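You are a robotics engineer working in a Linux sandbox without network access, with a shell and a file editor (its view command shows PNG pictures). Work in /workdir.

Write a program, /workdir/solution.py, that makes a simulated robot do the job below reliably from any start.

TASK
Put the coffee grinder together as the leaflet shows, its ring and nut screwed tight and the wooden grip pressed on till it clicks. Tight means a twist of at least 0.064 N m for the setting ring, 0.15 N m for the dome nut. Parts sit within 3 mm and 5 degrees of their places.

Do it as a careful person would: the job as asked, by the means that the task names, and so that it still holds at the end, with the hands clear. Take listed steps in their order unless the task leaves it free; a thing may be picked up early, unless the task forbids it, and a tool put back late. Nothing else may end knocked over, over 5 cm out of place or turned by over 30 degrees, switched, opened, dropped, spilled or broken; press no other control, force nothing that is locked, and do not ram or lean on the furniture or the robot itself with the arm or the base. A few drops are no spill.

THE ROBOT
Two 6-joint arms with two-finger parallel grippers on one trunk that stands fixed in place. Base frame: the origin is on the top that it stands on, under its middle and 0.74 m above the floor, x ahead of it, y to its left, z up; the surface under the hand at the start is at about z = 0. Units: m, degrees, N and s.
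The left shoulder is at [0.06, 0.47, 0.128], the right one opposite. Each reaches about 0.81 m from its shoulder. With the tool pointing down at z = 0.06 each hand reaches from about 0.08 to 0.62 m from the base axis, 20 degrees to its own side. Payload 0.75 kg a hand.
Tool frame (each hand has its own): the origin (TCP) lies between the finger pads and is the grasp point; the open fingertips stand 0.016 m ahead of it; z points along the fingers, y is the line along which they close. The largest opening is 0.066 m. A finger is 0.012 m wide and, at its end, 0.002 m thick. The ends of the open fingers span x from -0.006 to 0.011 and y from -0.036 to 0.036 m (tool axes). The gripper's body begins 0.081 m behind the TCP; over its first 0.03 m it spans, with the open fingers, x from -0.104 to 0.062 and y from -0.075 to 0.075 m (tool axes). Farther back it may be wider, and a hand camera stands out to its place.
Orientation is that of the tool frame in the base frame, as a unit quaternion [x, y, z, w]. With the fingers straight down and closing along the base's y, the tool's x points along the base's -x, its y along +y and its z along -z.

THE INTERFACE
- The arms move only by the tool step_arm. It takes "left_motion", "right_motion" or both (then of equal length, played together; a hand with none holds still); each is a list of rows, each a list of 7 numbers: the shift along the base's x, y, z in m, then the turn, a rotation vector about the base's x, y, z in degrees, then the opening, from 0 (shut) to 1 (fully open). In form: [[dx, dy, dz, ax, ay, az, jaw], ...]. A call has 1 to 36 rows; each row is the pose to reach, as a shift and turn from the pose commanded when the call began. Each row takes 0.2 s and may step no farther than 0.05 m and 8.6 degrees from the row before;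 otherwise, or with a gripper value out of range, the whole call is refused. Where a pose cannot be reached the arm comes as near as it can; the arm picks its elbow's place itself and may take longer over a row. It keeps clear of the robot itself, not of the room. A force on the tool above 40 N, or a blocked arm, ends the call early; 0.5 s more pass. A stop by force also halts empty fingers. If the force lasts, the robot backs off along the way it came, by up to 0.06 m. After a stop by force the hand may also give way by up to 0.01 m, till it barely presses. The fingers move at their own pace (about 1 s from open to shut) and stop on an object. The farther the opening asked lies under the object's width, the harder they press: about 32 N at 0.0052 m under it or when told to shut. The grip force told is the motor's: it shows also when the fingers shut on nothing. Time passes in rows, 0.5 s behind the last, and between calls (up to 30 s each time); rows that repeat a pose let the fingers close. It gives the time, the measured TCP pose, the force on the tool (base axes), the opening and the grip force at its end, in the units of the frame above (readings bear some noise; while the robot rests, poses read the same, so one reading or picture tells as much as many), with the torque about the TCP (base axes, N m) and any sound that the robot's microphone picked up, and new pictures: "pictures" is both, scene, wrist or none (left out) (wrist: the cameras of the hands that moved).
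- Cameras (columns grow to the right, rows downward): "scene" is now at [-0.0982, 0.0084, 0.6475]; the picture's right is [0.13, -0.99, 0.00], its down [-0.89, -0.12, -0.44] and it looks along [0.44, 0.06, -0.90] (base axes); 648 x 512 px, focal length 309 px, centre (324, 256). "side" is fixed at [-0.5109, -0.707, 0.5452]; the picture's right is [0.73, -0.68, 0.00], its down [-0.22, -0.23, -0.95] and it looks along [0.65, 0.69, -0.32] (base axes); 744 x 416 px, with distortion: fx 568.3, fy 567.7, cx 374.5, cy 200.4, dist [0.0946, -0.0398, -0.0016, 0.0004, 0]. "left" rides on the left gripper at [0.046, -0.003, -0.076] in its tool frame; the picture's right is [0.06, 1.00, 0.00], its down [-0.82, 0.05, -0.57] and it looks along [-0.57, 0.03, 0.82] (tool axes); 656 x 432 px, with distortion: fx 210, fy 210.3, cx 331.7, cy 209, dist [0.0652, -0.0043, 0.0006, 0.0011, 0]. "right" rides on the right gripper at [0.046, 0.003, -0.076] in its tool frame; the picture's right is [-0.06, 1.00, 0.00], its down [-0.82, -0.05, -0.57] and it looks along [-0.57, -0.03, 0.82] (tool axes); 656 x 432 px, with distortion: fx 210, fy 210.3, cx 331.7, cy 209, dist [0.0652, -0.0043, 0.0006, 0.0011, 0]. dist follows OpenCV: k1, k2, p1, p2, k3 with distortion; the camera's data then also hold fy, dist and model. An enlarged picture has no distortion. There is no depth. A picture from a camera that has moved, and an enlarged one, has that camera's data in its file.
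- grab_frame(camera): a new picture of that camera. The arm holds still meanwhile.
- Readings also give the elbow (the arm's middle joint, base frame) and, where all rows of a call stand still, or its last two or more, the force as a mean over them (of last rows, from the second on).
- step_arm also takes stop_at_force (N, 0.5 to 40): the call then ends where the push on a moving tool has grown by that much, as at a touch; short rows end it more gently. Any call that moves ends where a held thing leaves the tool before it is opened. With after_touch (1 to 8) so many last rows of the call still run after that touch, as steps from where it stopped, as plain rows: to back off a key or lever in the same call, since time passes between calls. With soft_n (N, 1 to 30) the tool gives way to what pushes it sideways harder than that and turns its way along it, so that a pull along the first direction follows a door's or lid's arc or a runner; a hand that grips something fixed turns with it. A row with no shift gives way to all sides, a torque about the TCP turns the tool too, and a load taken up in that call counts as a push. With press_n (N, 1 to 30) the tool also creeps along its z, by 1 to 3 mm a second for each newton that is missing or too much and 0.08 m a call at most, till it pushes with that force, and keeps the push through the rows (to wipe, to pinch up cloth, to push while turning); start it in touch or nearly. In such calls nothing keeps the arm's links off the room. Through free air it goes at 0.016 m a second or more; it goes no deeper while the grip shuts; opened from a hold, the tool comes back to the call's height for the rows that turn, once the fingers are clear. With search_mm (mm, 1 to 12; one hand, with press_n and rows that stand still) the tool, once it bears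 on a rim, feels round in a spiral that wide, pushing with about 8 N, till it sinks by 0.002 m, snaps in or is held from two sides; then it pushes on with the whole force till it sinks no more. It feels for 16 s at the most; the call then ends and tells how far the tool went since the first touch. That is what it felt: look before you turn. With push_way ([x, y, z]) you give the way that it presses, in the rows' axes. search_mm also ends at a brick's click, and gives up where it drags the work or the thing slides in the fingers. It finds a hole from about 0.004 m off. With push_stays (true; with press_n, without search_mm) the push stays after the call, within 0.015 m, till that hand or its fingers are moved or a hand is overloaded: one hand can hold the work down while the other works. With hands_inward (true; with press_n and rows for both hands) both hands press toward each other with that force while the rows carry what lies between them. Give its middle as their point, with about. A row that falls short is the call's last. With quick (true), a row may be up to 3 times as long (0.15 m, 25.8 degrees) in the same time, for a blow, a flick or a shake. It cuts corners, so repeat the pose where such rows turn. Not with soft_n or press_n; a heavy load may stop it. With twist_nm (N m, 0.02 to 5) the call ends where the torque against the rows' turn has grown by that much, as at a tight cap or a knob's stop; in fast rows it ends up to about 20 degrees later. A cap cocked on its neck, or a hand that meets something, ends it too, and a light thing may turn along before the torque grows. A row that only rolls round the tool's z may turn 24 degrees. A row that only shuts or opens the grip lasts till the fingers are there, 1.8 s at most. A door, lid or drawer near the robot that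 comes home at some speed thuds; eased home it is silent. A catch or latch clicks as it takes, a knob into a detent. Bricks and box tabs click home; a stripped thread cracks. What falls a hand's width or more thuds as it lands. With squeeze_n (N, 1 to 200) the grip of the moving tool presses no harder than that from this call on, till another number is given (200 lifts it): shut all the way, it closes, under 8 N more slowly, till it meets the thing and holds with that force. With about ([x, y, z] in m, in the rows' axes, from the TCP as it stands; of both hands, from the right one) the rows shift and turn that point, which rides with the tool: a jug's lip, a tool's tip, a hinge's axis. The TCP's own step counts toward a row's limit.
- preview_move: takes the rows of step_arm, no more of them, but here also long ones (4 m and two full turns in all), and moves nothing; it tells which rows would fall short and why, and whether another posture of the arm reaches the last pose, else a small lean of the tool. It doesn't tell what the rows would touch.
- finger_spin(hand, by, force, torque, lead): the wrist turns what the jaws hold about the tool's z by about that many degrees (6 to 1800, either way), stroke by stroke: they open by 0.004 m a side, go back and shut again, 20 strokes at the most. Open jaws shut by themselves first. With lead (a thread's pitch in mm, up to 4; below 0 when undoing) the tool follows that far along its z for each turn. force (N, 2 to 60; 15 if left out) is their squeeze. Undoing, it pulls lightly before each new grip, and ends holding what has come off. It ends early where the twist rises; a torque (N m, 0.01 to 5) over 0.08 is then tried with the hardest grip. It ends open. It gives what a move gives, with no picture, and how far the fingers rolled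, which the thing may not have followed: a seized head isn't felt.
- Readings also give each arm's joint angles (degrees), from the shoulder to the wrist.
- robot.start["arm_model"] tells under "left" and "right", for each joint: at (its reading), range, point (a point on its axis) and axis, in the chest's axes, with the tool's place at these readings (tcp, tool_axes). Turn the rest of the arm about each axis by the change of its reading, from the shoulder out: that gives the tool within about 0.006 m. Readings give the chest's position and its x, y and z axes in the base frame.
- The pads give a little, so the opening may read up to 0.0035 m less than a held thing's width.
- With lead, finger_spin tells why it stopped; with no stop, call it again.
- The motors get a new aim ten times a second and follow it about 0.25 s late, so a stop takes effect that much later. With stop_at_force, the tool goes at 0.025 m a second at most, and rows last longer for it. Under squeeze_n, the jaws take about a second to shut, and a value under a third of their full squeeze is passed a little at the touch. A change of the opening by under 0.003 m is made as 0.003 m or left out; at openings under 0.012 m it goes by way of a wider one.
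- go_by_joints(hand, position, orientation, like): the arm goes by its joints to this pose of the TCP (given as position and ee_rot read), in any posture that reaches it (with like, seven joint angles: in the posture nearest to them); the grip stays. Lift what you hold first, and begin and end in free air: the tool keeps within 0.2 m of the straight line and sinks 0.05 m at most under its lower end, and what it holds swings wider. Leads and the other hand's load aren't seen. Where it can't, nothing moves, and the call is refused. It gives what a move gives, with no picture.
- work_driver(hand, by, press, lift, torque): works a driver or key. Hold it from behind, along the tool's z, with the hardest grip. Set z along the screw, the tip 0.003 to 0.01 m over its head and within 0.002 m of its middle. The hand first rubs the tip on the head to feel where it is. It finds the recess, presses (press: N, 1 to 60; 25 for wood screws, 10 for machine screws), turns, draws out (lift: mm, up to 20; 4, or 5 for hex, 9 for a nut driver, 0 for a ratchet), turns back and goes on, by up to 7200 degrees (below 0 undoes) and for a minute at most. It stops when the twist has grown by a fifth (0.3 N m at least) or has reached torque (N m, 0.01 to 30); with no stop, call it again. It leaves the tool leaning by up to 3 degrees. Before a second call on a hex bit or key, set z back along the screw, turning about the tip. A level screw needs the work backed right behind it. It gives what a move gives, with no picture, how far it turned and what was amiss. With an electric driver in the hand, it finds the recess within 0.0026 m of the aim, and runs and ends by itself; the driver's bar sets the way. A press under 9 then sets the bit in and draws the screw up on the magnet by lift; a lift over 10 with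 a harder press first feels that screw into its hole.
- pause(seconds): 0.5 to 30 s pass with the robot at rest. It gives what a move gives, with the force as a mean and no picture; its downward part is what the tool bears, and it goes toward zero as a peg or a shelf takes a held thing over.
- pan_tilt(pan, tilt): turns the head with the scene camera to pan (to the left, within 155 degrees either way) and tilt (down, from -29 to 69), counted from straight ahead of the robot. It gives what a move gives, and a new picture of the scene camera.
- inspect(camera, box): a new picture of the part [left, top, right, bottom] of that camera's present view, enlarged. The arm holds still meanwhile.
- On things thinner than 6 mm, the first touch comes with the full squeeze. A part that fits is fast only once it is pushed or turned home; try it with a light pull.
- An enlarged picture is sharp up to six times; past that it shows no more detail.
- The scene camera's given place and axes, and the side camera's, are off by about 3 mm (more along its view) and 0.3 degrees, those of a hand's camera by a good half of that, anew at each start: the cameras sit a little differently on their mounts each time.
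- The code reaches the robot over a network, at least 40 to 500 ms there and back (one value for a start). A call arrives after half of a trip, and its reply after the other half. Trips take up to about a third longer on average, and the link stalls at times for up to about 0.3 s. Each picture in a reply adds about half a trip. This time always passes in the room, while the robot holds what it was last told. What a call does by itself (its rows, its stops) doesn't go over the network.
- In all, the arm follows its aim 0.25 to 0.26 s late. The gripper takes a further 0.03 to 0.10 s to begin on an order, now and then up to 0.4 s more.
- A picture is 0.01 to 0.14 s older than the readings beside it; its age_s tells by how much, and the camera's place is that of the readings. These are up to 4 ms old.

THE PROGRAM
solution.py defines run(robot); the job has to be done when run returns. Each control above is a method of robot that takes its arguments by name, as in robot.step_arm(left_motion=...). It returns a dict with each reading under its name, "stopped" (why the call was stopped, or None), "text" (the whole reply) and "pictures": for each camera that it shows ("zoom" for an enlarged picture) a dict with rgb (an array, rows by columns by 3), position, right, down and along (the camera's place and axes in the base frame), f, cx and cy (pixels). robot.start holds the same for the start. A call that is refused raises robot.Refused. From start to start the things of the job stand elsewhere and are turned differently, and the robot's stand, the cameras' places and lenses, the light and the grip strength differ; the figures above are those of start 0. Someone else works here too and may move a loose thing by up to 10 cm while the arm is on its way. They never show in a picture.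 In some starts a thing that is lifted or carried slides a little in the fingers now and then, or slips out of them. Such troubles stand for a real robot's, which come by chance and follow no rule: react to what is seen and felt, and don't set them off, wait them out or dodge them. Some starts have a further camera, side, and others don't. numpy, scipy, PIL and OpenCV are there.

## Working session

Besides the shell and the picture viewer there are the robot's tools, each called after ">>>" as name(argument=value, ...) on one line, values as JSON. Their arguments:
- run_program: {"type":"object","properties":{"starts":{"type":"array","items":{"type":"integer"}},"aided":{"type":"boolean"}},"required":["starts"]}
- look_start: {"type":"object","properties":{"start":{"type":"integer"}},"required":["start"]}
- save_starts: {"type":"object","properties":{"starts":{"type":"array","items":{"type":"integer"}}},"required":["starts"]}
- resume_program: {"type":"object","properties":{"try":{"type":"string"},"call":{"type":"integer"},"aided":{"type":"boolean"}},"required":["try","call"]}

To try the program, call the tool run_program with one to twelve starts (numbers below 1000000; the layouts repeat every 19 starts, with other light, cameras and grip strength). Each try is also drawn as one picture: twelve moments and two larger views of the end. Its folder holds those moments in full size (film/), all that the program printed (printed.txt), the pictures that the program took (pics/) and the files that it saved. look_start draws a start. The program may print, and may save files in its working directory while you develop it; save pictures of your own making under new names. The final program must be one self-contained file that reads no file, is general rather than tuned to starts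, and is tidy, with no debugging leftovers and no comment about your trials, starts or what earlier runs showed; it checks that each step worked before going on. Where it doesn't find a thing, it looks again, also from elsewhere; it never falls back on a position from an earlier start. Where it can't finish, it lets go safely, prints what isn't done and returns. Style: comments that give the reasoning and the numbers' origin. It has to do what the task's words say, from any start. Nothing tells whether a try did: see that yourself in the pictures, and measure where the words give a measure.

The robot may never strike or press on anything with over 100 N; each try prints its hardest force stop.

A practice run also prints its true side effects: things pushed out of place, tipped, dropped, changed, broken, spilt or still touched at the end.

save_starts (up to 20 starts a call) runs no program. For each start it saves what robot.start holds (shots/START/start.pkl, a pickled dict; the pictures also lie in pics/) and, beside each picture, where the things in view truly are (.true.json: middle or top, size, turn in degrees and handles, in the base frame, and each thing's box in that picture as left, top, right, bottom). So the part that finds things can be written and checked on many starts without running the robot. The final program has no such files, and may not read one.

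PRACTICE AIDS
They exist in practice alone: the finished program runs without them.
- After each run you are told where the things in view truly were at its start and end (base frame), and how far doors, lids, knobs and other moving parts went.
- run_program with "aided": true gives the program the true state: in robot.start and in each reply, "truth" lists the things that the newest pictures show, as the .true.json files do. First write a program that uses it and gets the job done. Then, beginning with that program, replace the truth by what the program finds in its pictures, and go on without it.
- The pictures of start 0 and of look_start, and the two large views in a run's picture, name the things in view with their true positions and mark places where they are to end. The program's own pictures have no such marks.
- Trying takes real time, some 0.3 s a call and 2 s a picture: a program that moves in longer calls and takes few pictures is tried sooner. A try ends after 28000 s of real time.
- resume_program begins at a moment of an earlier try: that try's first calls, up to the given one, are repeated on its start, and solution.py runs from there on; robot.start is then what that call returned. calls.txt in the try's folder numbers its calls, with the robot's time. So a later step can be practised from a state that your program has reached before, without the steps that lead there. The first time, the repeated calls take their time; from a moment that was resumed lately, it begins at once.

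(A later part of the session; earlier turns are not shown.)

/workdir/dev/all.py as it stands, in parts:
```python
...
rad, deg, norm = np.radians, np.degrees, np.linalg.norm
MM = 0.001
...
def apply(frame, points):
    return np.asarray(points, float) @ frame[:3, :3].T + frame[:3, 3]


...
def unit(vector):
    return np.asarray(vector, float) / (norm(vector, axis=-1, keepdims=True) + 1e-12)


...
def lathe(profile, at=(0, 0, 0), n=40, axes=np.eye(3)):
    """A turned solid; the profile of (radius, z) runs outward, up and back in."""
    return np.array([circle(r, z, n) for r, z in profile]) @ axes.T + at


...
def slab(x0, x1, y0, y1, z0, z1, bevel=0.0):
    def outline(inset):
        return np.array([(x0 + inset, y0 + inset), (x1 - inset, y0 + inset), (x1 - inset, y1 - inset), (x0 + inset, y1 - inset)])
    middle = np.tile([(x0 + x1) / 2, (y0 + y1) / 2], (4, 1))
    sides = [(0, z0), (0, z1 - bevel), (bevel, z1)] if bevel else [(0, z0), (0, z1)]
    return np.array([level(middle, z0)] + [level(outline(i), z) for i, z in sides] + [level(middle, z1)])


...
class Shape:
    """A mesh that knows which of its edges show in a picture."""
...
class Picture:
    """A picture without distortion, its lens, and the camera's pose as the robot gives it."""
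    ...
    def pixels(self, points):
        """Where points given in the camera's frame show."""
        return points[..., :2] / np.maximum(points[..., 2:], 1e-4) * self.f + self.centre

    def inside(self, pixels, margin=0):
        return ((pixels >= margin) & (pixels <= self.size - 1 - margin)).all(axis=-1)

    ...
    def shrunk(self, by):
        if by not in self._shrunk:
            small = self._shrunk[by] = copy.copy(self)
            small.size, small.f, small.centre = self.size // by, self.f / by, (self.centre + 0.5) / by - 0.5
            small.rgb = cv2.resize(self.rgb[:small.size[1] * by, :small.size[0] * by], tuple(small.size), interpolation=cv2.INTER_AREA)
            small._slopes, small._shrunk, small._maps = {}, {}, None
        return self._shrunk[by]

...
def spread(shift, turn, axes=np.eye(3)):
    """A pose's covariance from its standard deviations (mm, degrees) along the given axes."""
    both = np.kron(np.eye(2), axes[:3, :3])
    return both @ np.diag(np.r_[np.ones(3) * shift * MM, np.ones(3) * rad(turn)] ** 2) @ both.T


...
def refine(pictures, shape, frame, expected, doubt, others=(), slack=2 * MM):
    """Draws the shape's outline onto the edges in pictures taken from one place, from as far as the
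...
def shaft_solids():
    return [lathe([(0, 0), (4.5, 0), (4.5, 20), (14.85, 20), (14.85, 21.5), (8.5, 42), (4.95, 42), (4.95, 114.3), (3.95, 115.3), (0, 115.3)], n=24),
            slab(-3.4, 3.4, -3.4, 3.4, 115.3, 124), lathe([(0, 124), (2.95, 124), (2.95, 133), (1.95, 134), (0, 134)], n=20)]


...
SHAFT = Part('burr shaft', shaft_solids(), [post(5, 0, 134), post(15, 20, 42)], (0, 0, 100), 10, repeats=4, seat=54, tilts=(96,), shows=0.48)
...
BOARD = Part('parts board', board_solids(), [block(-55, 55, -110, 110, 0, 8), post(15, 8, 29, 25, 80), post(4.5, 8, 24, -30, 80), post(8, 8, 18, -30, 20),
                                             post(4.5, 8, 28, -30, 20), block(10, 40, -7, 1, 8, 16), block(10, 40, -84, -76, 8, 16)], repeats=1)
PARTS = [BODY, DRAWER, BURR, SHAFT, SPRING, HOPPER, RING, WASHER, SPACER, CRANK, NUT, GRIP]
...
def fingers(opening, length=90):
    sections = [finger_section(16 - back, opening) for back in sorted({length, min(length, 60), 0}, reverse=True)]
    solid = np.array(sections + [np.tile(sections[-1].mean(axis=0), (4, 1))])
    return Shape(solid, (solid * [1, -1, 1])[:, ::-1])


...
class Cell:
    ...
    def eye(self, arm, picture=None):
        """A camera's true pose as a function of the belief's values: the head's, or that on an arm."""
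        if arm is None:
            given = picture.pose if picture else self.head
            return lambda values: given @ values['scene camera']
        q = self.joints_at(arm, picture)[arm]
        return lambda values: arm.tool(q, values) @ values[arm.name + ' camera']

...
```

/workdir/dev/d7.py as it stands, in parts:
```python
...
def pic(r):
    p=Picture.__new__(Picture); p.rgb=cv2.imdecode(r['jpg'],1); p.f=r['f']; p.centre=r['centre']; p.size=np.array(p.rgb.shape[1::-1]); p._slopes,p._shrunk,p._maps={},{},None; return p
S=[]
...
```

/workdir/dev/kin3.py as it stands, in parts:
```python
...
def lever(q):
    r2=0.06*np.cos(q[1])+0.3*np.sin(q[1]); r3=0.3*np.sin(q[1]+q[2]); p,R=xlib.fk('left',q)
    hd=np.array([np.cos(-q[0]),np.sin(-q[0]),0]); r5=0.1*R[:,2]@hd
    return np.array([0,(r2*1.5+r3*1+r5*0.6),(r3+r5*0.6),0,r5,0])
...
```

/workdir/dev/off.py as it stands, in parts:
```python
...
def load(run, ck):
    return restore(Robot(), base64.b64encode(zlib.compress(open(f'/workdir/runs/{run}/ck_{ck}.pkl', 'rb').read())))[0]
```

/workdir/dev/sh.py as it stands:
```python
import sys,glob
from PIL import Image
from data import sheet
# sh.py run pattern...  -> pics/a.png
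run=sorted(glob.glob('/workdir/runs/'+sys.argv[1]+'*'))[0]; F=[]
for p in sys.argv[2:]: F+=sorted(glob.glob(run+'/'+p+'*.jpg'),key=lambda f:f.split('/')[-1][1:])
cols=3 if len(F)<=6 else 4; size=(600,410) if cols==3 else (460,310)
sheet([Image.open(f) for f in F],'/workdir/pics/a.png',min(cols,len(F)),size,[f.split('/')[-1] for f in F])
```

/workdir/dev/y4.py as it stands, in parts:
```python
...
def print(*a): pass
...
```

View /workdir/pics/a.png

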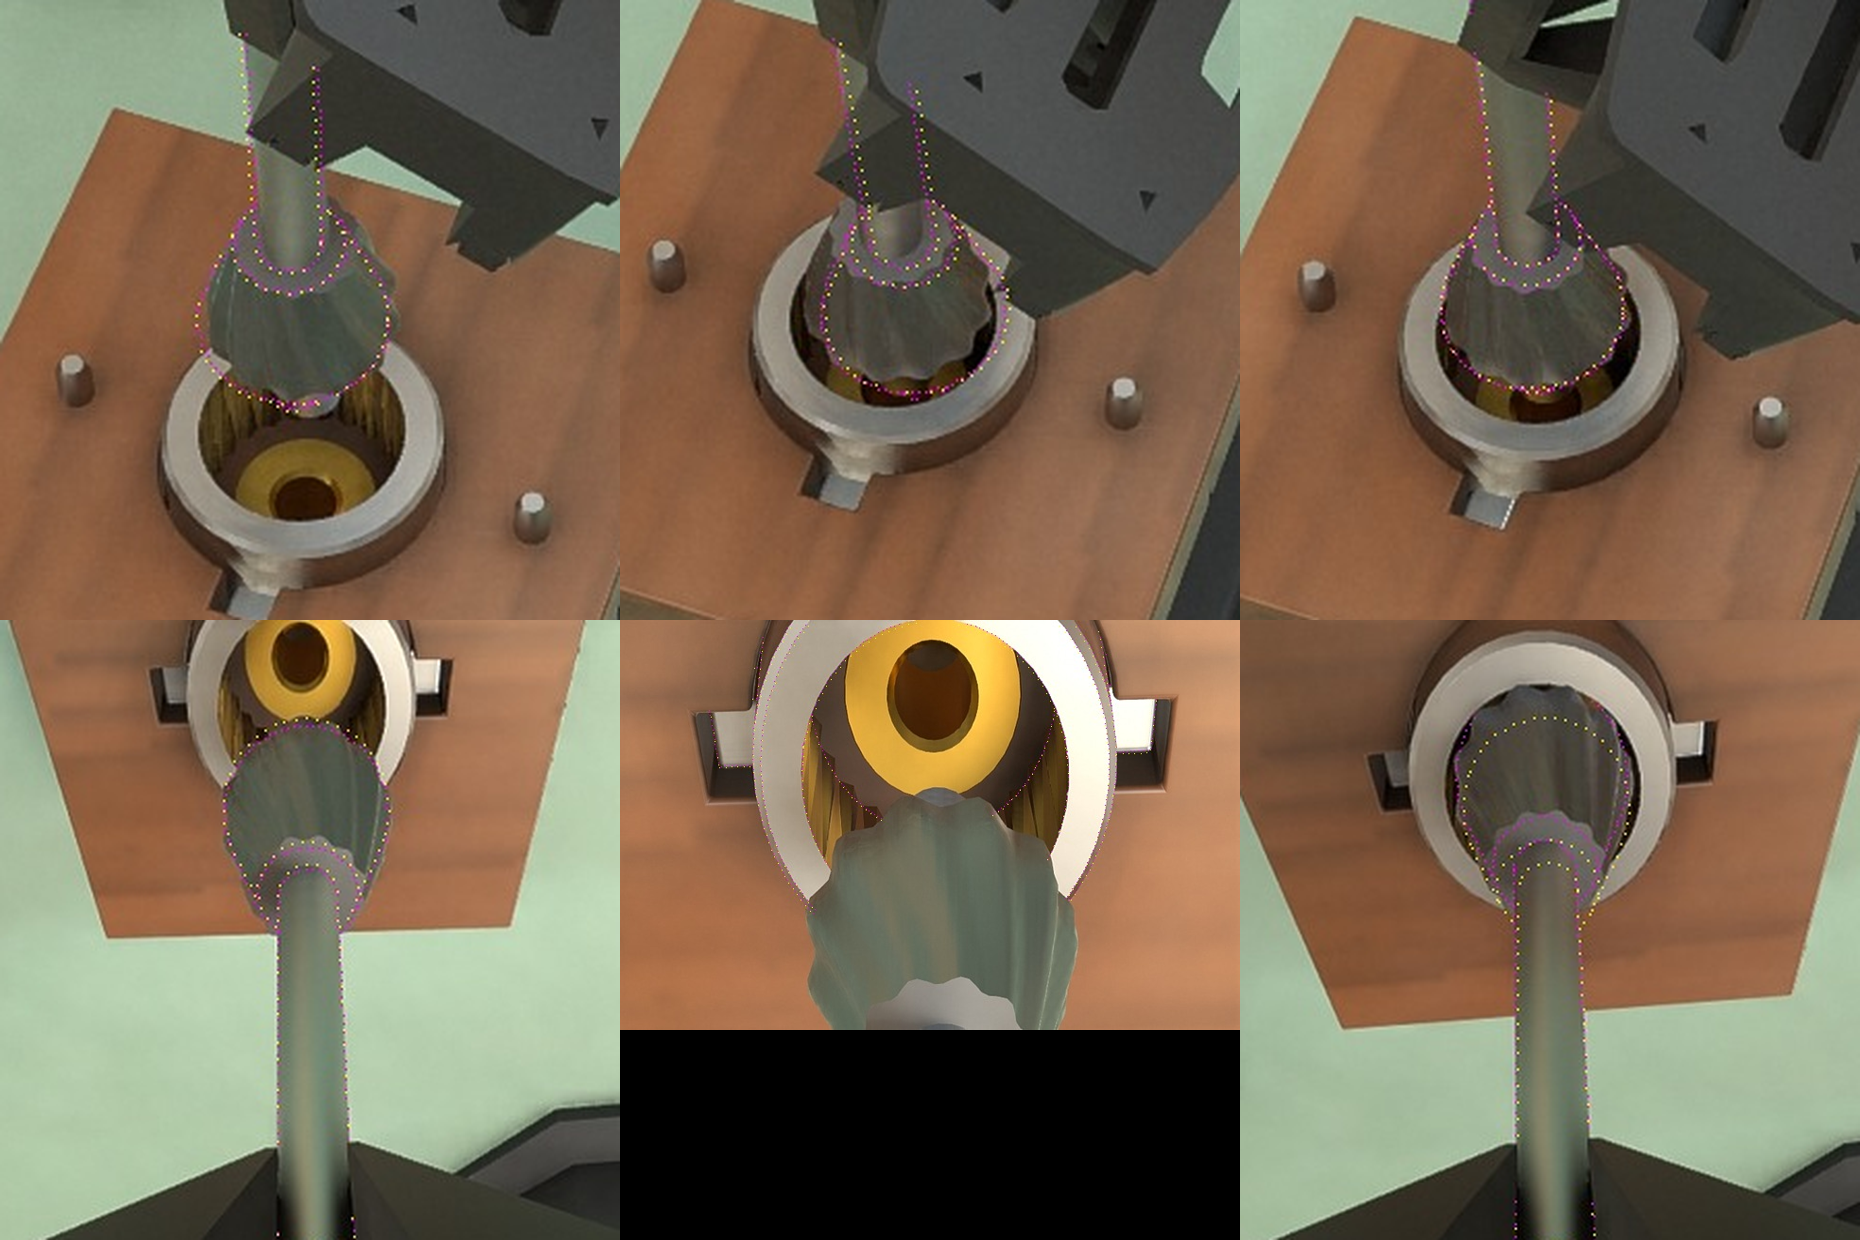

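```bash
cd /workdir/dev; sed -i "s/cv2.imdecode(r\['jpg'\],1)/cv2.imdecode(np.frombuffer(r['jpg'],np.uint8),1)/" d7.py; python3 d7.py
```

```text
41
```

View /workdir/pics/a.png

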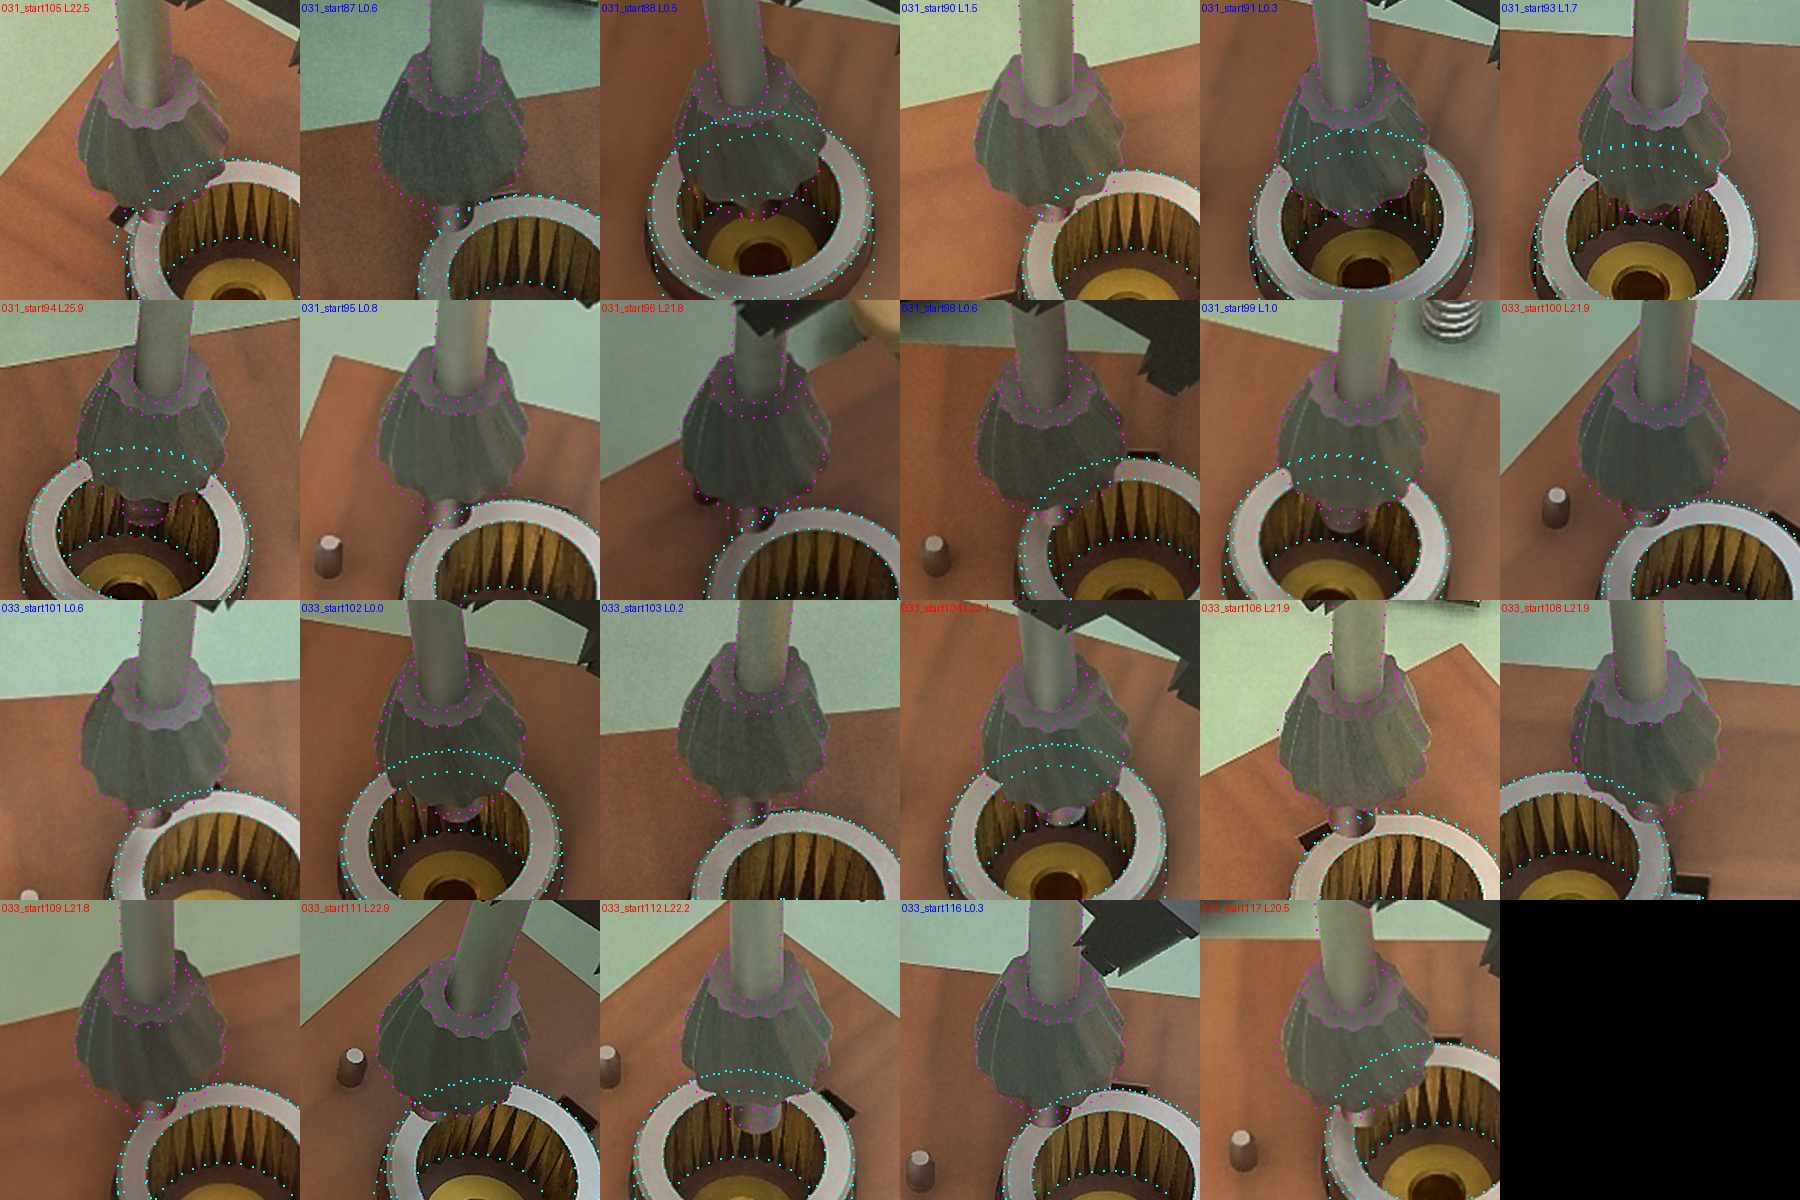

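```bash
cd /workdir/dev; awk '/^\[28[0-9]/{f=1} f' ../runs/033_start104/log.txt | grep -v "  move \|fit scene [^b]\|-- look_closely" | cut -c1-170 | awk '/accept/{g=1} g' | head -48; cat sfit.py | head -60
```

```text
[449|752] -- accept right hand
[449|752]    accept burr shaft 0.54 -13 tilt 99
[450|752]   fit right burr shaft 0.54 chi 2 sd 8.4 d [ 2.7 -2.9 -4.1] [-3.7 -0.5  3.3] f0450_9_r_shaft.jpg
[450|752] burr shaft: believed [ 455.3 -172.8   20.3] yaw 158.5 lean 96.7 | true(450) [ 461. -243.  -13.] yaw 4.0 tilt 96 top 0.033
[450|752] burr shaft: believed [ 455.3 -172.8   20.3] yaw 158.5 lean 96.7 | true(450) [ 461. -243.  -13.] yaw 4.0 tilt 96 top 0.033
[450|752] -- put_down
[450|752] -- put_on burr shaft ring burr
[450|752] -- turn_up burr shaft
[450|752] -- close_on right hand burr shaft
[450|752]    grasp lean 38 facing -87
[452|757]   fit right burr shaft 0.51 chi 1 sd 5.8 d [ 0.9 -0.6  1.4] [-0.   0.7  2.2] f0452_0_r_shaft.jpg
[454|759]   fit right burr shaft 0.49 chi 1 sd 0.4 d [-0.2 -0.3  0.4] [0.  0.3 1.3] f0454_1_r_shaft.jpg
[457|764] burr shaft: believed [ 456.6 -174.2   19.3] yaw 151.6 lean 96.5 | true(457) [ 462. -243.  -13.] yaw 5.0 tilt 96 top 0.034
[458|766] -- set_down right hand
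[461|778] -- lower right hand
[464|782]    lowered to 0.0
[468|788]   fit right burr shaft 0.61 chi 0 sd 12.4 d [-3.6 -1.   3. ] [ 0.2  1.2 -0.5] f0468_2_r_shaft.jpg
[468|788] -- close_on right hand burr shaft
[468|788]    grasp lean -35 facing 90
[470|793]   fit right burr shaft 0.67 chi 12 sd 6.3 d [5.5 3.8 5.1] [-0.9  2.9  1. ] f0470_3_r_shaft.jpg
[472|795]   fit right burr shaft 0.65 chi 0 sd 0.4 d [-0.1 -0.  -0. ] [0.1 1.5 0.1] f0472_4_r_shaft.jpg
[480|806] burr shaft: believed [ 119.1 -236.8   12.2] yaw -8.6 lean 94.3 | true(480) [ 118. -175.  -14.] yaw -178.0 tilt 96 top 0.035
[482|808]   fit right burr shaft 0.48 chi 2 sd 5.2 d [ 1.3 -1.9  0.5] [-0.2 -0.4  0.5] f0482_5_r_shaft.jpg
[485|816]   fit right burr shaft 0.25 chi 2 sd 3.1 d [-0.6  1.   1. ] [-0.7 -0.5 -0.3] f0485_6_r_shaft.jpg
[486|816]   fit right burr shaft 0.29 chi 21 sd 9.9 d [ 8.4 13.1 14.5] [-7.   1.   4.5] f0486_7_r_shaft.jpg
[486|816] TROUBLE the burr shaft has turned in the fingers
[486|816] -- back_off
[489|826] -- survey
[501|827] -- put_down
[501|827] -- set_down right hand
[505|846]   fit right burr shaft 0.29 chi 4 sd 10.3 d [-0.1 -6.   8. ] [-3.9  7.2  0.7] f0505_8_r_shaft.jpg
[506|846]   fit right burr shaft 0.29 chi 4 sd 14.0 d [-0.4 -6.7 -2.8] [ 4.  -4.6 -0.5] f0506_9_r_shaft.jpg
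[513|856] -- lower right hand
[519|864]    lowered to -3.6
[522|868]   fit right burr shaft 0.04 chi 1 sd 2.7 d [ 0.1 -0.1  3.5] [-0.  -0.3 -0. ] f0522_0_r_shaft.jpg
[522|868] TROUBLE the burr shaft did not stay where it was put
[522|868] -- back_off
[524|877] -- survey
[548|878]    place [ 428. -162.   75.] {burr shaft}
[552|895]   fit right burr shaft 0.63 chi 2 sd 7.5 d [ 1.1 -6.1  6.9] [8.9 7.3 3.6] f0552_1_r_shaft.jpg
[555|907]    again burr shaft tilt 0 0.43 -> 0.33 False
[556|907]    again burr shaft tilt 96 0.63 -> 0.53 False
[556|907] -- accept right hand
[556|907]    accept burr shaft 0.53 -45 tilt 87
[557|907]   fit right burr shaft 0.59 chi 2 sd 9.1 d [-2.6 -4.1  9.2] [-1.2  3.8 -0.4] f0557_2_r_shaft.jpg
[557|907] burr shaft: believed [ 496.  -106.9    6.1] yaw 152.1 lean 84.0 | true(557) [ 437. -140.   -3.] yaw 115.0 tilt 91 top 0.031
[557|907] burr shaft: believed [ 496.  -106.9    6.1] yaw 152.1 lean 84.0 | true(557) [ 437. -140.   -3.] yaw 115.0 tilt 91 top 0.031
[557|907] -- put_down
from parts0 import *; from data import *
import sys,json,os,time
np.set_printoptions(precision=2,suppress=True,linewidth=200)
RUNS=['006_start%d'%k for k in (1,3,6,11,18,7)]
ALL=[s for r in RUNS for s in shots(r)]
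def views(name,cams=('scene','left','right')):
    return [s for s in ALL if s['kind']=='zoom' and s['tag']==name and s['cam'] in cams and s['truth'][name]['tilt']==0]
def init(s,name,sh):
    pic=Picture(s['pic']); W=true_pose(s['truth'][name],sh); C=inv(pic.pose); T=C@W
    if s['cam']=='scene':
        cov=spread(4,[0.3,0.3,0.6],C); c=search(pic,sh,[T],0.012)
    else:
        cov=spread(12,3,C); c=search(pic,sh,[shifted(T,unit(T[:3,3])*d) for d in (-0.02,-0.01,0,0.01,0.02)],0.03,count=4)
    if not c: return None
    r=[refine([pic],sh,f,T,cov,slack=0.003) for _,f in c]
    f,sc,_=max(r,key=lambda a:a[1])
    return dict(pic=pic,T0=T,cov=cov,T=f,sc=sc,s=s)
def bundle(name,V,d,free=None,sig=1.0,sched=(2.0,1.2,0.8,0.5,0.4,0.3)):
    f,_=P0[name]; keys=[k for k in d if free is None or k in free]; d0=dict(d)
    corners=lambda dd:np.concatenate([x.reshape(-1,3) for x in f(NS(dd))])*MM
    for slack in sched:
      for it in range(2):
        sh=build(name,d); c0=corners(d)
        D=np.array([(corners({**d,k:d[k]+0.01})-c0)/0.01 for k in keys])
        n=len(keys); H=np.zeros((n+6*len(V),)*2); g=np.zeros(n+6*len(V))
        H[:n,:n]=np.eye(n)/sig**2; g[:n]=[(d0[k]-d[k])/sig**2 for k in keys]
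        for j,v in enumerate(V):
            T=v['T']; o=Outline(v['pic'],sh,T,step=2,most=1500)
            ix=np.r_[:n,n+6*j:n+6*j+6]; Pi=np.linalg.inv(v['cov'])
            H[np.ix_(ix[n:],ix[n:])]+=Pi; g[ix[n:]]+=Pi@gap(T,v['T0'])
            if len(o.points)<10: continue
            radius=max(2.5,slack*MM*v['pic'].f[0]/T[2,3])
            seen,dist,w,gain=o.match(T,radius,0.8 if radius<5 else 1.5)
            e=sh.edges[o.picked[0][o.keep]]; sr=o.picked[1][o.keep][None,:,None]
            dp=(D[:,e[:,0]]*(1-sr)+D[:,e[:,1]]*sr)@T[:3,:3].T
            J=np.hstack([np.sum(dp*gain,axis=2).T,gain,np.cross(seen-T[:3,3],gain)])
            v['sc']=(w*(abs(dist)<1.5)).mean()
            w=w/(1+(dist/(0.3*radius))**2)/(0.25*radius)**2*min(1,200/len(w))
            H[np.ix_(ix,ix)]+=J.T@(w[:,None]*J); g[ix]+=J.T@(w*dist)
        st=np.linalg.solve(H,g)
        for i,k in enumerate(keys): d[k]+=st[i]
        for j,v in enumerate(V): v['T']=nudged(v['T'],st[n+6*j:n+6*j+6])
    sd=np.sqrt(np.diag(np.linalg.inv(H)))[:n]
    print(name,','.join(f'{k}={d[k]:.2f}'+('?' if s>0.25 else '') for k,s in zip(keys,sd)))
    print('   scores',np.array([v['sc'] for v in V]),'depth',np.array([(norm(v['T'][:3,3])-norm(v['T0'][:3,3]))*1000 for v in V]).round(0))
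    return d
def crop(v,sh,size=480,flip=True):
    pic,T=v['pic'],v['T']; px=pic.pixels(apply(T,sh.corners)); lo,hi=np.maximum(px.min(0),0),np.minimum(px.max(0),pic.size); c=(lo+hi)/2; r=(hi-lo).max()/2*1.08
    k=size/(2*r); M=np.array([[k,0,size/2-k*c[0]],[0,k,size/2-k*c[1]]])
    im=cv2.warpAffine(pic.rgb,M,(size,size),flags=cv2.INTER_CUBIC)
    o=Outline(pic,sh,T,step=4/k,most=3000)
    if len(o.points):
        for u,w in np.round(o.project(T)[1]*k+M[:,2]).astype(int):
            if 0<=u<size and 0<=w<size: im[w,u]=(0,255,255) if im[w,u].sum()<380 else (0,0,255)
    return im[::-1,::-1] if flip and v['s']['cam']!='scene' else im
if __name__=='__main__':
    ims=[]
    for name in sys.argv[1:]:
        name=[n for n in P0 if name in n][0]
        d=dict(P0[name][1]); sh=build(name,d)
```

```bash
cd /workdir/dev; python3 sh.py 033_start104 f0454 f0470 f0472 f0482 f0485 f0557; ls ../runs/006_start1 | head -20; ls ../runs/006_start1/pics 2>/dev/null | wc -l; cat data.py | head -30
```

```text
calls.txt
film
film.png
log.pkl
pics
printed.txt
solution.py
94
import pickle,glob,numpy as np
from PIL import Image, ImageDraw
def shots(run):
    L=pickle.load(open(f'/workdir/runs/{run}/log.pkl','rb'))
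    out=[]; truth={}
    for e in L:
        for t in e['reply'].get('truth',[]) or []: truth[t['name']]=t
    for i,e in enumerate(L):
        for c,p in (e['reply'].get('pictures') or {}).items():
            out.append(dict(run=run,i=i,tag=e['tag'],cam=e['args'].get('camera',c),kind=c,pic=p,state=e['state'],truth=truth))
    return out
def sheet(ims,path,cols=3,size=(640,421),labels=None):
    rows=(len(ims)+cols-1)//cols
    W=Image.new('RGB',(size[0]*cols,size[1]*rows))
    for i,im in enumerate(ims):
        im=Image.fromarray(im) if isinstance(im,np.ndarray) else im
        k=min(size[0]/im.size[0],size[1]/im.size[1])
        im=im.resize((int(im.size[0]*k),int(im.size[1]*k)),Image.LANCZOS)
        if labels: ImageDraw.Draw(im).text((4,4),str(labels[i]),fill=(255,0,0))
        W.paste(im,((i%cols)*size[0],(i//cols)*size[1]))
    W.save(path)
```

View /workdir/pics/a.png

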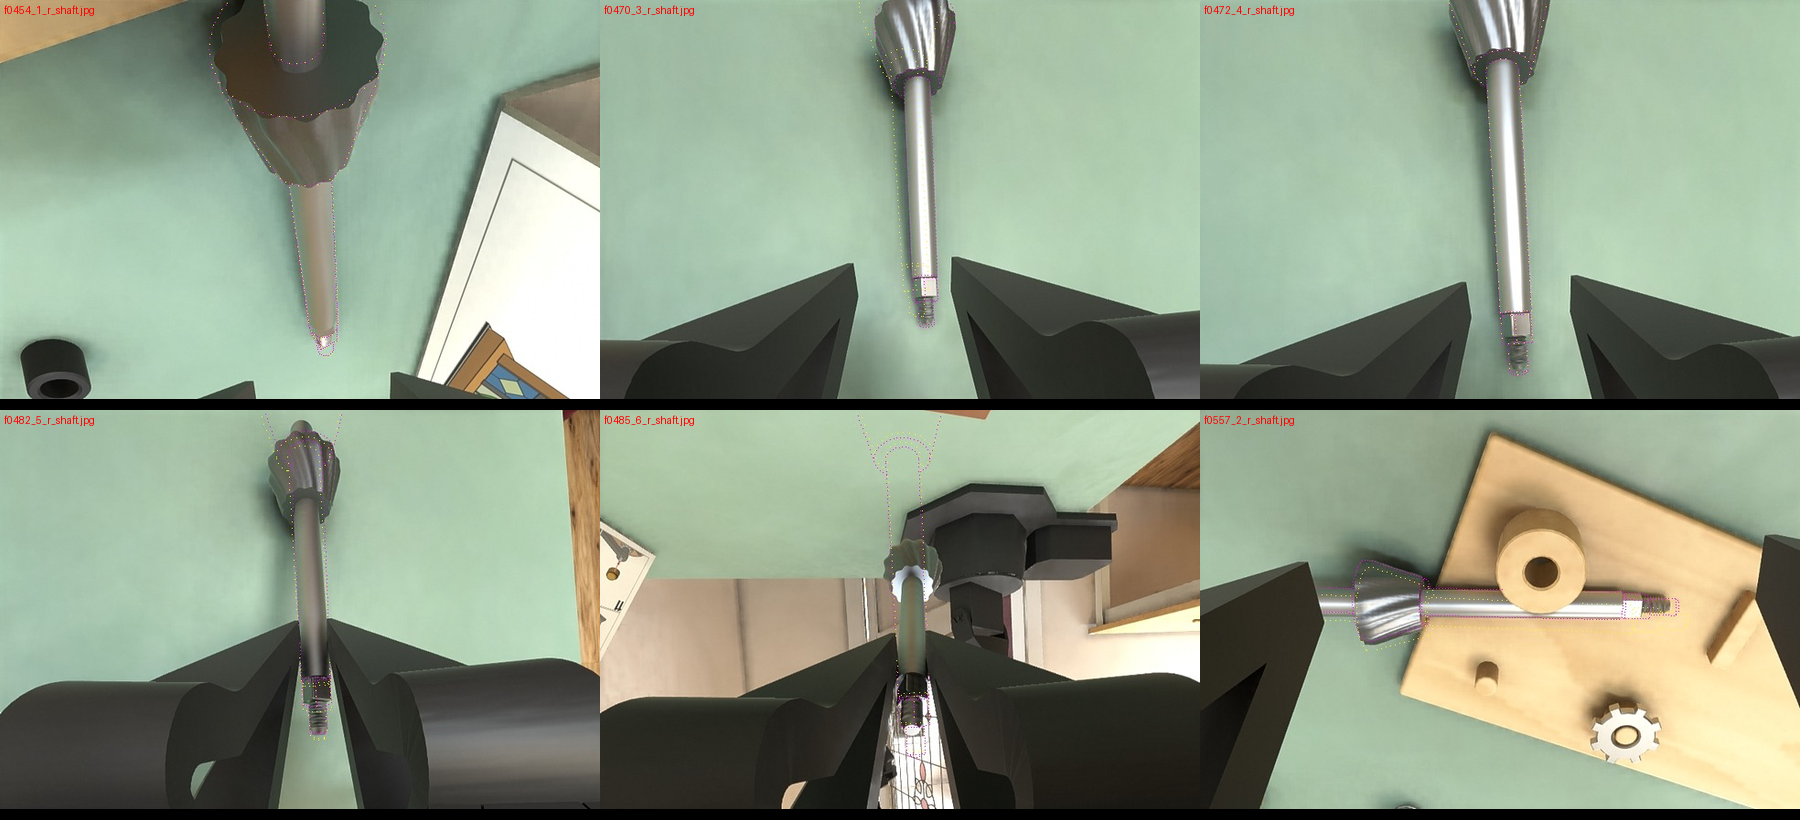

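```bash
cd /workdir/dev; cat > shf.py <<'E'
import glob,pickle,re,sys
exec(''.join(open(f).read()+'\n' for f in sorted(glob.glob('/workdir/dev/src/*.py'))))
np.set_printoptions(precision=2,suppress=True,linewidth=200)
from PIL import Image,ImageDraw
def recs(run,parts=('burr shaft',)):
    out=[]
    with open(run+'/fits.pkl','rb') as f:
        while True:
            try: r=pickle.load(f)
            except EOFError: return out
            if r['part'] in parts: out.append(r)
def pic(r):
    p=Picture.__new__(Picture); p.rgb=cv2.imdecode(np.frombuffer(r['jpg'],np.uint8),1); p.f=r['f']; p.centre=r['centre']; p.size=np.array(p.rgb.shape[1::-1]); p._slopes,p._shrunk,p._maps={},{},None; return p
E
cat > d7.py <<'E'
exec(open('shf.py').read())
R=recs('/workdir/runs/033_start104')
for r in R:
    T=r['frame']; m=apply(T,(0,0,0.05)); a=deg(np.arccos(unit(m)@T[:3,2]))
    if 55<a<125 and r['score']>0.5: print(r['name'],round(r['score'],2),round(a),'px/mm',round(r['f'][0]/m[2]/1000,1), pic(r).inside(pic(r).pixels(apply(T,[(0,0,0),(0,0,.134)]))))
E
python3 d7.py
```

```text
f0260_8_s_shaft.jpg 0.62 63 px/mm 2.1 [ True  True]
f0260_9_s_shaft.jpg 0.63 68 px/mm 2.1 [ True  True]
f0264_0_s_shaft.jpg 0.64 63 px/mm 2.1 [ True  True]
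f0325_4_r_shaft.jpg 0.67 113 px/mm 1.8 [ True  True]
f0327_6_r_shaft.jpg 0.66 85 px/mm 1.8 [ True False]
f0331_7_r_shaft.jpg 0.68 78 px/mm 2.1 [ True  True]
f0331_8_r_shaft.jpg 0.71 79 px/mm 2.1 [ True  True]
f0401_1_l_shaft.jpg 0.62 118 px/mm 1.7 [ True  True]
f0403_5_l_shaft.jpg 0.91 121 px/mm 1.8 [ True  True]
f0470_3_r_shaft.jpg 0.67 120 px/mm 2.9 [False  True]
f0472_4_r_shaft.jpg 0.65 120 px/mm 3.6 [False  True]
f0552_1_r_shaft.jpg 0.63 123 px/mm 1.4 [ True  True]
f0557_2_r_shaft.jpg 0.59 104 px/mm 3.0 [ True  True]
f0578_7_s_shaft.jpg 0.53 123 px/mm 2.0 [ True  True]
f0591_8_s_shaft.jpg 0.52 123 px/mm 2.0 [ True  True]
```

```bash
cd /workdir/dev; cat > d7.py <<'E'
exec(open('shf.py').read())
V=[]
for run in sorted(glob.glob('/workdir/runs/033_start*')):
    R=[r for r in recs(run) if r['score']>0.38 and r['f'][0]/norm(r['frame'][:3,3])>1800]
    if run.endswith('104'): V+=[r for r in R if r['name'][:5] in('f0327','f0331','f0403','f0470','f0472','f0557','f0454')]
    R=[r for r in R if int(r['name'][1:5])<330]
    V+=[r for r in R if r['held']][:2]+[r for r in R if not r['held'] and '_s_' not in r['name']][:3]+[r for r in R if '_s_' in r['name']][:2]
for r in V:
    r['pic']=pic(r)
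    if r['f'][0]/norm(apply(r['frame'],(0,0,.06)))>7000: r['pic']=r['pic'].shrunk(2)
print(len(V))
def solid(p,n=96):
    z0,z1,rb,rm,rt,ab,at,ph,tw,rf=p
    th=np.arange(n)*2*np.pi/n; rings=[]
    for s in np.linspace(0,1,5):
        R=rb+(rt-rb)*s+4*s*(1-s)*(rm-(rb+rt)/2); a=ab+(at-ab)*s; r=R+a*np.cos(12*th); t=th+rad(ph+tw*s)
        rings.append(np.column_stack([r*np.cos(t),r*np.sin(t),np.full(n,z0+(z1-z0)*s)]))
    return np.array([rings[0]*(0,0,1)]+rings+[rings[-1]*(0,0,1)])
def smooth(p):
    z0,z1,rb,rm,rt,rf,h=p
    return Shape(lathe([(0, 0), (rf, 0), (rf, z0), (rb, z0), (rb, z0+h), (rm,(z0+z1)/2), (rt, z1), (4.95, z1), (4.95, 114.3), (3.95, 115.3), (0, 115.3)], n=24),*shaft_solids()[1:])
def ev(sh):
    out=[]
    for r in V:
        oth=[(fingers(round(r['width'],4)),f) for n,f in r['others'] if n=='fingers' and r['width']]+[(next(p for p in PARTS+[BOARD] if p.name==n).shape,f) for n,f in r['others'] if n in('ring burr',)]
        c=apply(r['frame'],(0,0,.06)); lever=np.eye(6); lever[:3,3:]=np.cross(np.eye(3),c-r['frame'][:3,3])
        T,sc,_=refine([r['pic']],sh,r['frame'],r['frame'],lever@spread(2,1.5)@lever.T,oth,2*MM); out.append(sc)
    return np.array(out)
kind=np.array([0 if r['held'] else 1 if '_s_' in r['name'] else 2 for r in V])
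def show(n,s): print(n,s.mean().round(3),[s[kind==k].mean().round(3) for k in range(3)],flush=True)
show('old',ev(SHAFT.shape))
p=np.array([22,44,14.2,12.3,9,5,1.]); best=ev(smooth(p)); show(p,best)
for step in (0.5,0.25):
  for i in (2,3,4,5,6,0,1):
    for sg in (1,-1):
        moved=False
        while True:
            q=p.copy(); q[i]+=sg*step*(2 if i==6 else 1)
            if q[6]<0.01: break
            s=ev(smooth(q))
            if s.mean()<=best.mean(): break
            p,best,moved=q,s,True; show(p,best)
        if moved: break
E
time timeout 560 python3 d7.py
```

```text
89
old 0.593 [np.float32(0.549), np.float32(0.694), np.float32(0.559)]
[22.  44.  14.2 12.3  9.   5.   1. ] 0.604 [np.float32(0.581), np.float32(0.661), np.float32(0.585)]
[22.  44.  14.7 12.3  9.   5.   1. ] 0.626 [np.float32(0.602), np.float32(0.695), np.float32(0.599)]
[22.  44.  14.7 12.8  9.   5.   1. ] 0.639 [np.float32(0.618), np.float32(0.724), np.float32(0.602)]
[22.  44.  14.7 13.3  9.   5.   1. ] 0.645 [np.float32(0.623), np.float32(0.738), np.float32(0.604)]
[22.  44.  14.7 13.3  9.5  5.   1. ] 0.667 [np.float32(0.644), np.float32(0.758), np.float32(0.626)]
[22.  44.  14.7 13.3  9.5  4.5  1. ] 0.669 [np.float32(0.65), np.float32(0.761), np.float32(0.626)]
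[22.  44.  14.7 13.3  9.5  4.   1. ] 0.67 [np.float32(0.646), np.float32(0.766), np.float32(0.628)]
[22.  44.  14.7 13.3  9.5  4.   2. ] 0.67 [np.float32(0.645), np.float32(0.768), np.float32(0.628)]
[22.  44.  14.7 13.3  9.5  4.   3. ] 0.673 [np.float32(0.647), np.float32(0.772), np.float32(0.629)]
[22.  44.  14.7 13.3  9.5  4.   4. ] 0.675 [np.float32(0.649), np.float32(0.772), np.float32(0.634)]
[22.  44.  14.7 13.3  9.5  4.   5. ] 0.678 [np.float32(0.651), np.float32(0.769), np.float32(0.64)]
real	0m25.223s
user	0m24.519s
sys	0m0.884s
```

```bash
cd /workdir/dev; python3 - <<'E'
s=open('d7.py').read().split("show('old'")[0]
s+='''
def smooth(p):
    z0,z1,r0,r1,r2,r3,rt,rf,zs,zq,hq,zt,rs=p
    return Shape(lathe([(0, 0), (rf, 0), (rf, z0), (r0, z0), (r1, z0+5), (r2,z0+11),(r3,z0+17), (rt, z1), (rs, z1), (rs, zs-1), (rs-1, zs), (0, zs)], n=24),slab(-hq,hq,-hq,hq,zs,zq), lathe([(0, zq), (2.95, zq), (2.95, zt-1), (1.95, zt), (0, zt)], n=20))
p=np.array([22,44,14.7,14.7,13.3,11.3,9.5,4.5,115.3,124,3.4,134,4.95]); best=ev(smooth(p)); show(p,best)
for step in (0.4,0.2,0.2):
  for i in (2,3,4,5,6,7,8,9,10,12,0,1):
    for sg in (1,-1):
        moved=False
        while True:
            q=p.copy(); q[i]+=sg*step*(0.4 if i in(10,12) else 1)
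            s=ev(smooth(q))
            if s.mean()<=best.mean()+0.0005: break
            p,best,moved=q,s,True
        if moved: break
  show(p,best)
'''
open('d7.py','w').write(s)
E
time timeout 560 python3 d7.py
```

```text
89
[ 22.    44.    14.7   14.7   13.3   11.3    9.5    4.5  115.3  124.     3.4  134.     4.95] 0.677 [np.float32(0.653), np.float32(0.772), np.float32(0.635)]
[ 21.6   43.6   14.7   14.7   12.9   11.3    9.5    4.5  115.3  123.6    3.4  134.     4.95] 0.688 [np.float32(0.676), np.float32(0.773), np.float32(0.645)]
[ 21.6   43.6   14.7   14.7   12.9   11.3    9.5    4.5  115.1  123.6    3.4  134.     4.95] 0.689 [np.float32(0.668), np.float32(0.78), np.float32(0.647)]
[ 21.6   43.6   14.7   14.7   12.9   11.3    9.5    4.5  115.1  123.6    3.4  134.     4.95] 0.689 [np.float32(0.668), np.float32(0.78), np.float32(0.647)]
real	0m56.153s
user	0m55.258s
sys	0m0.917s
```

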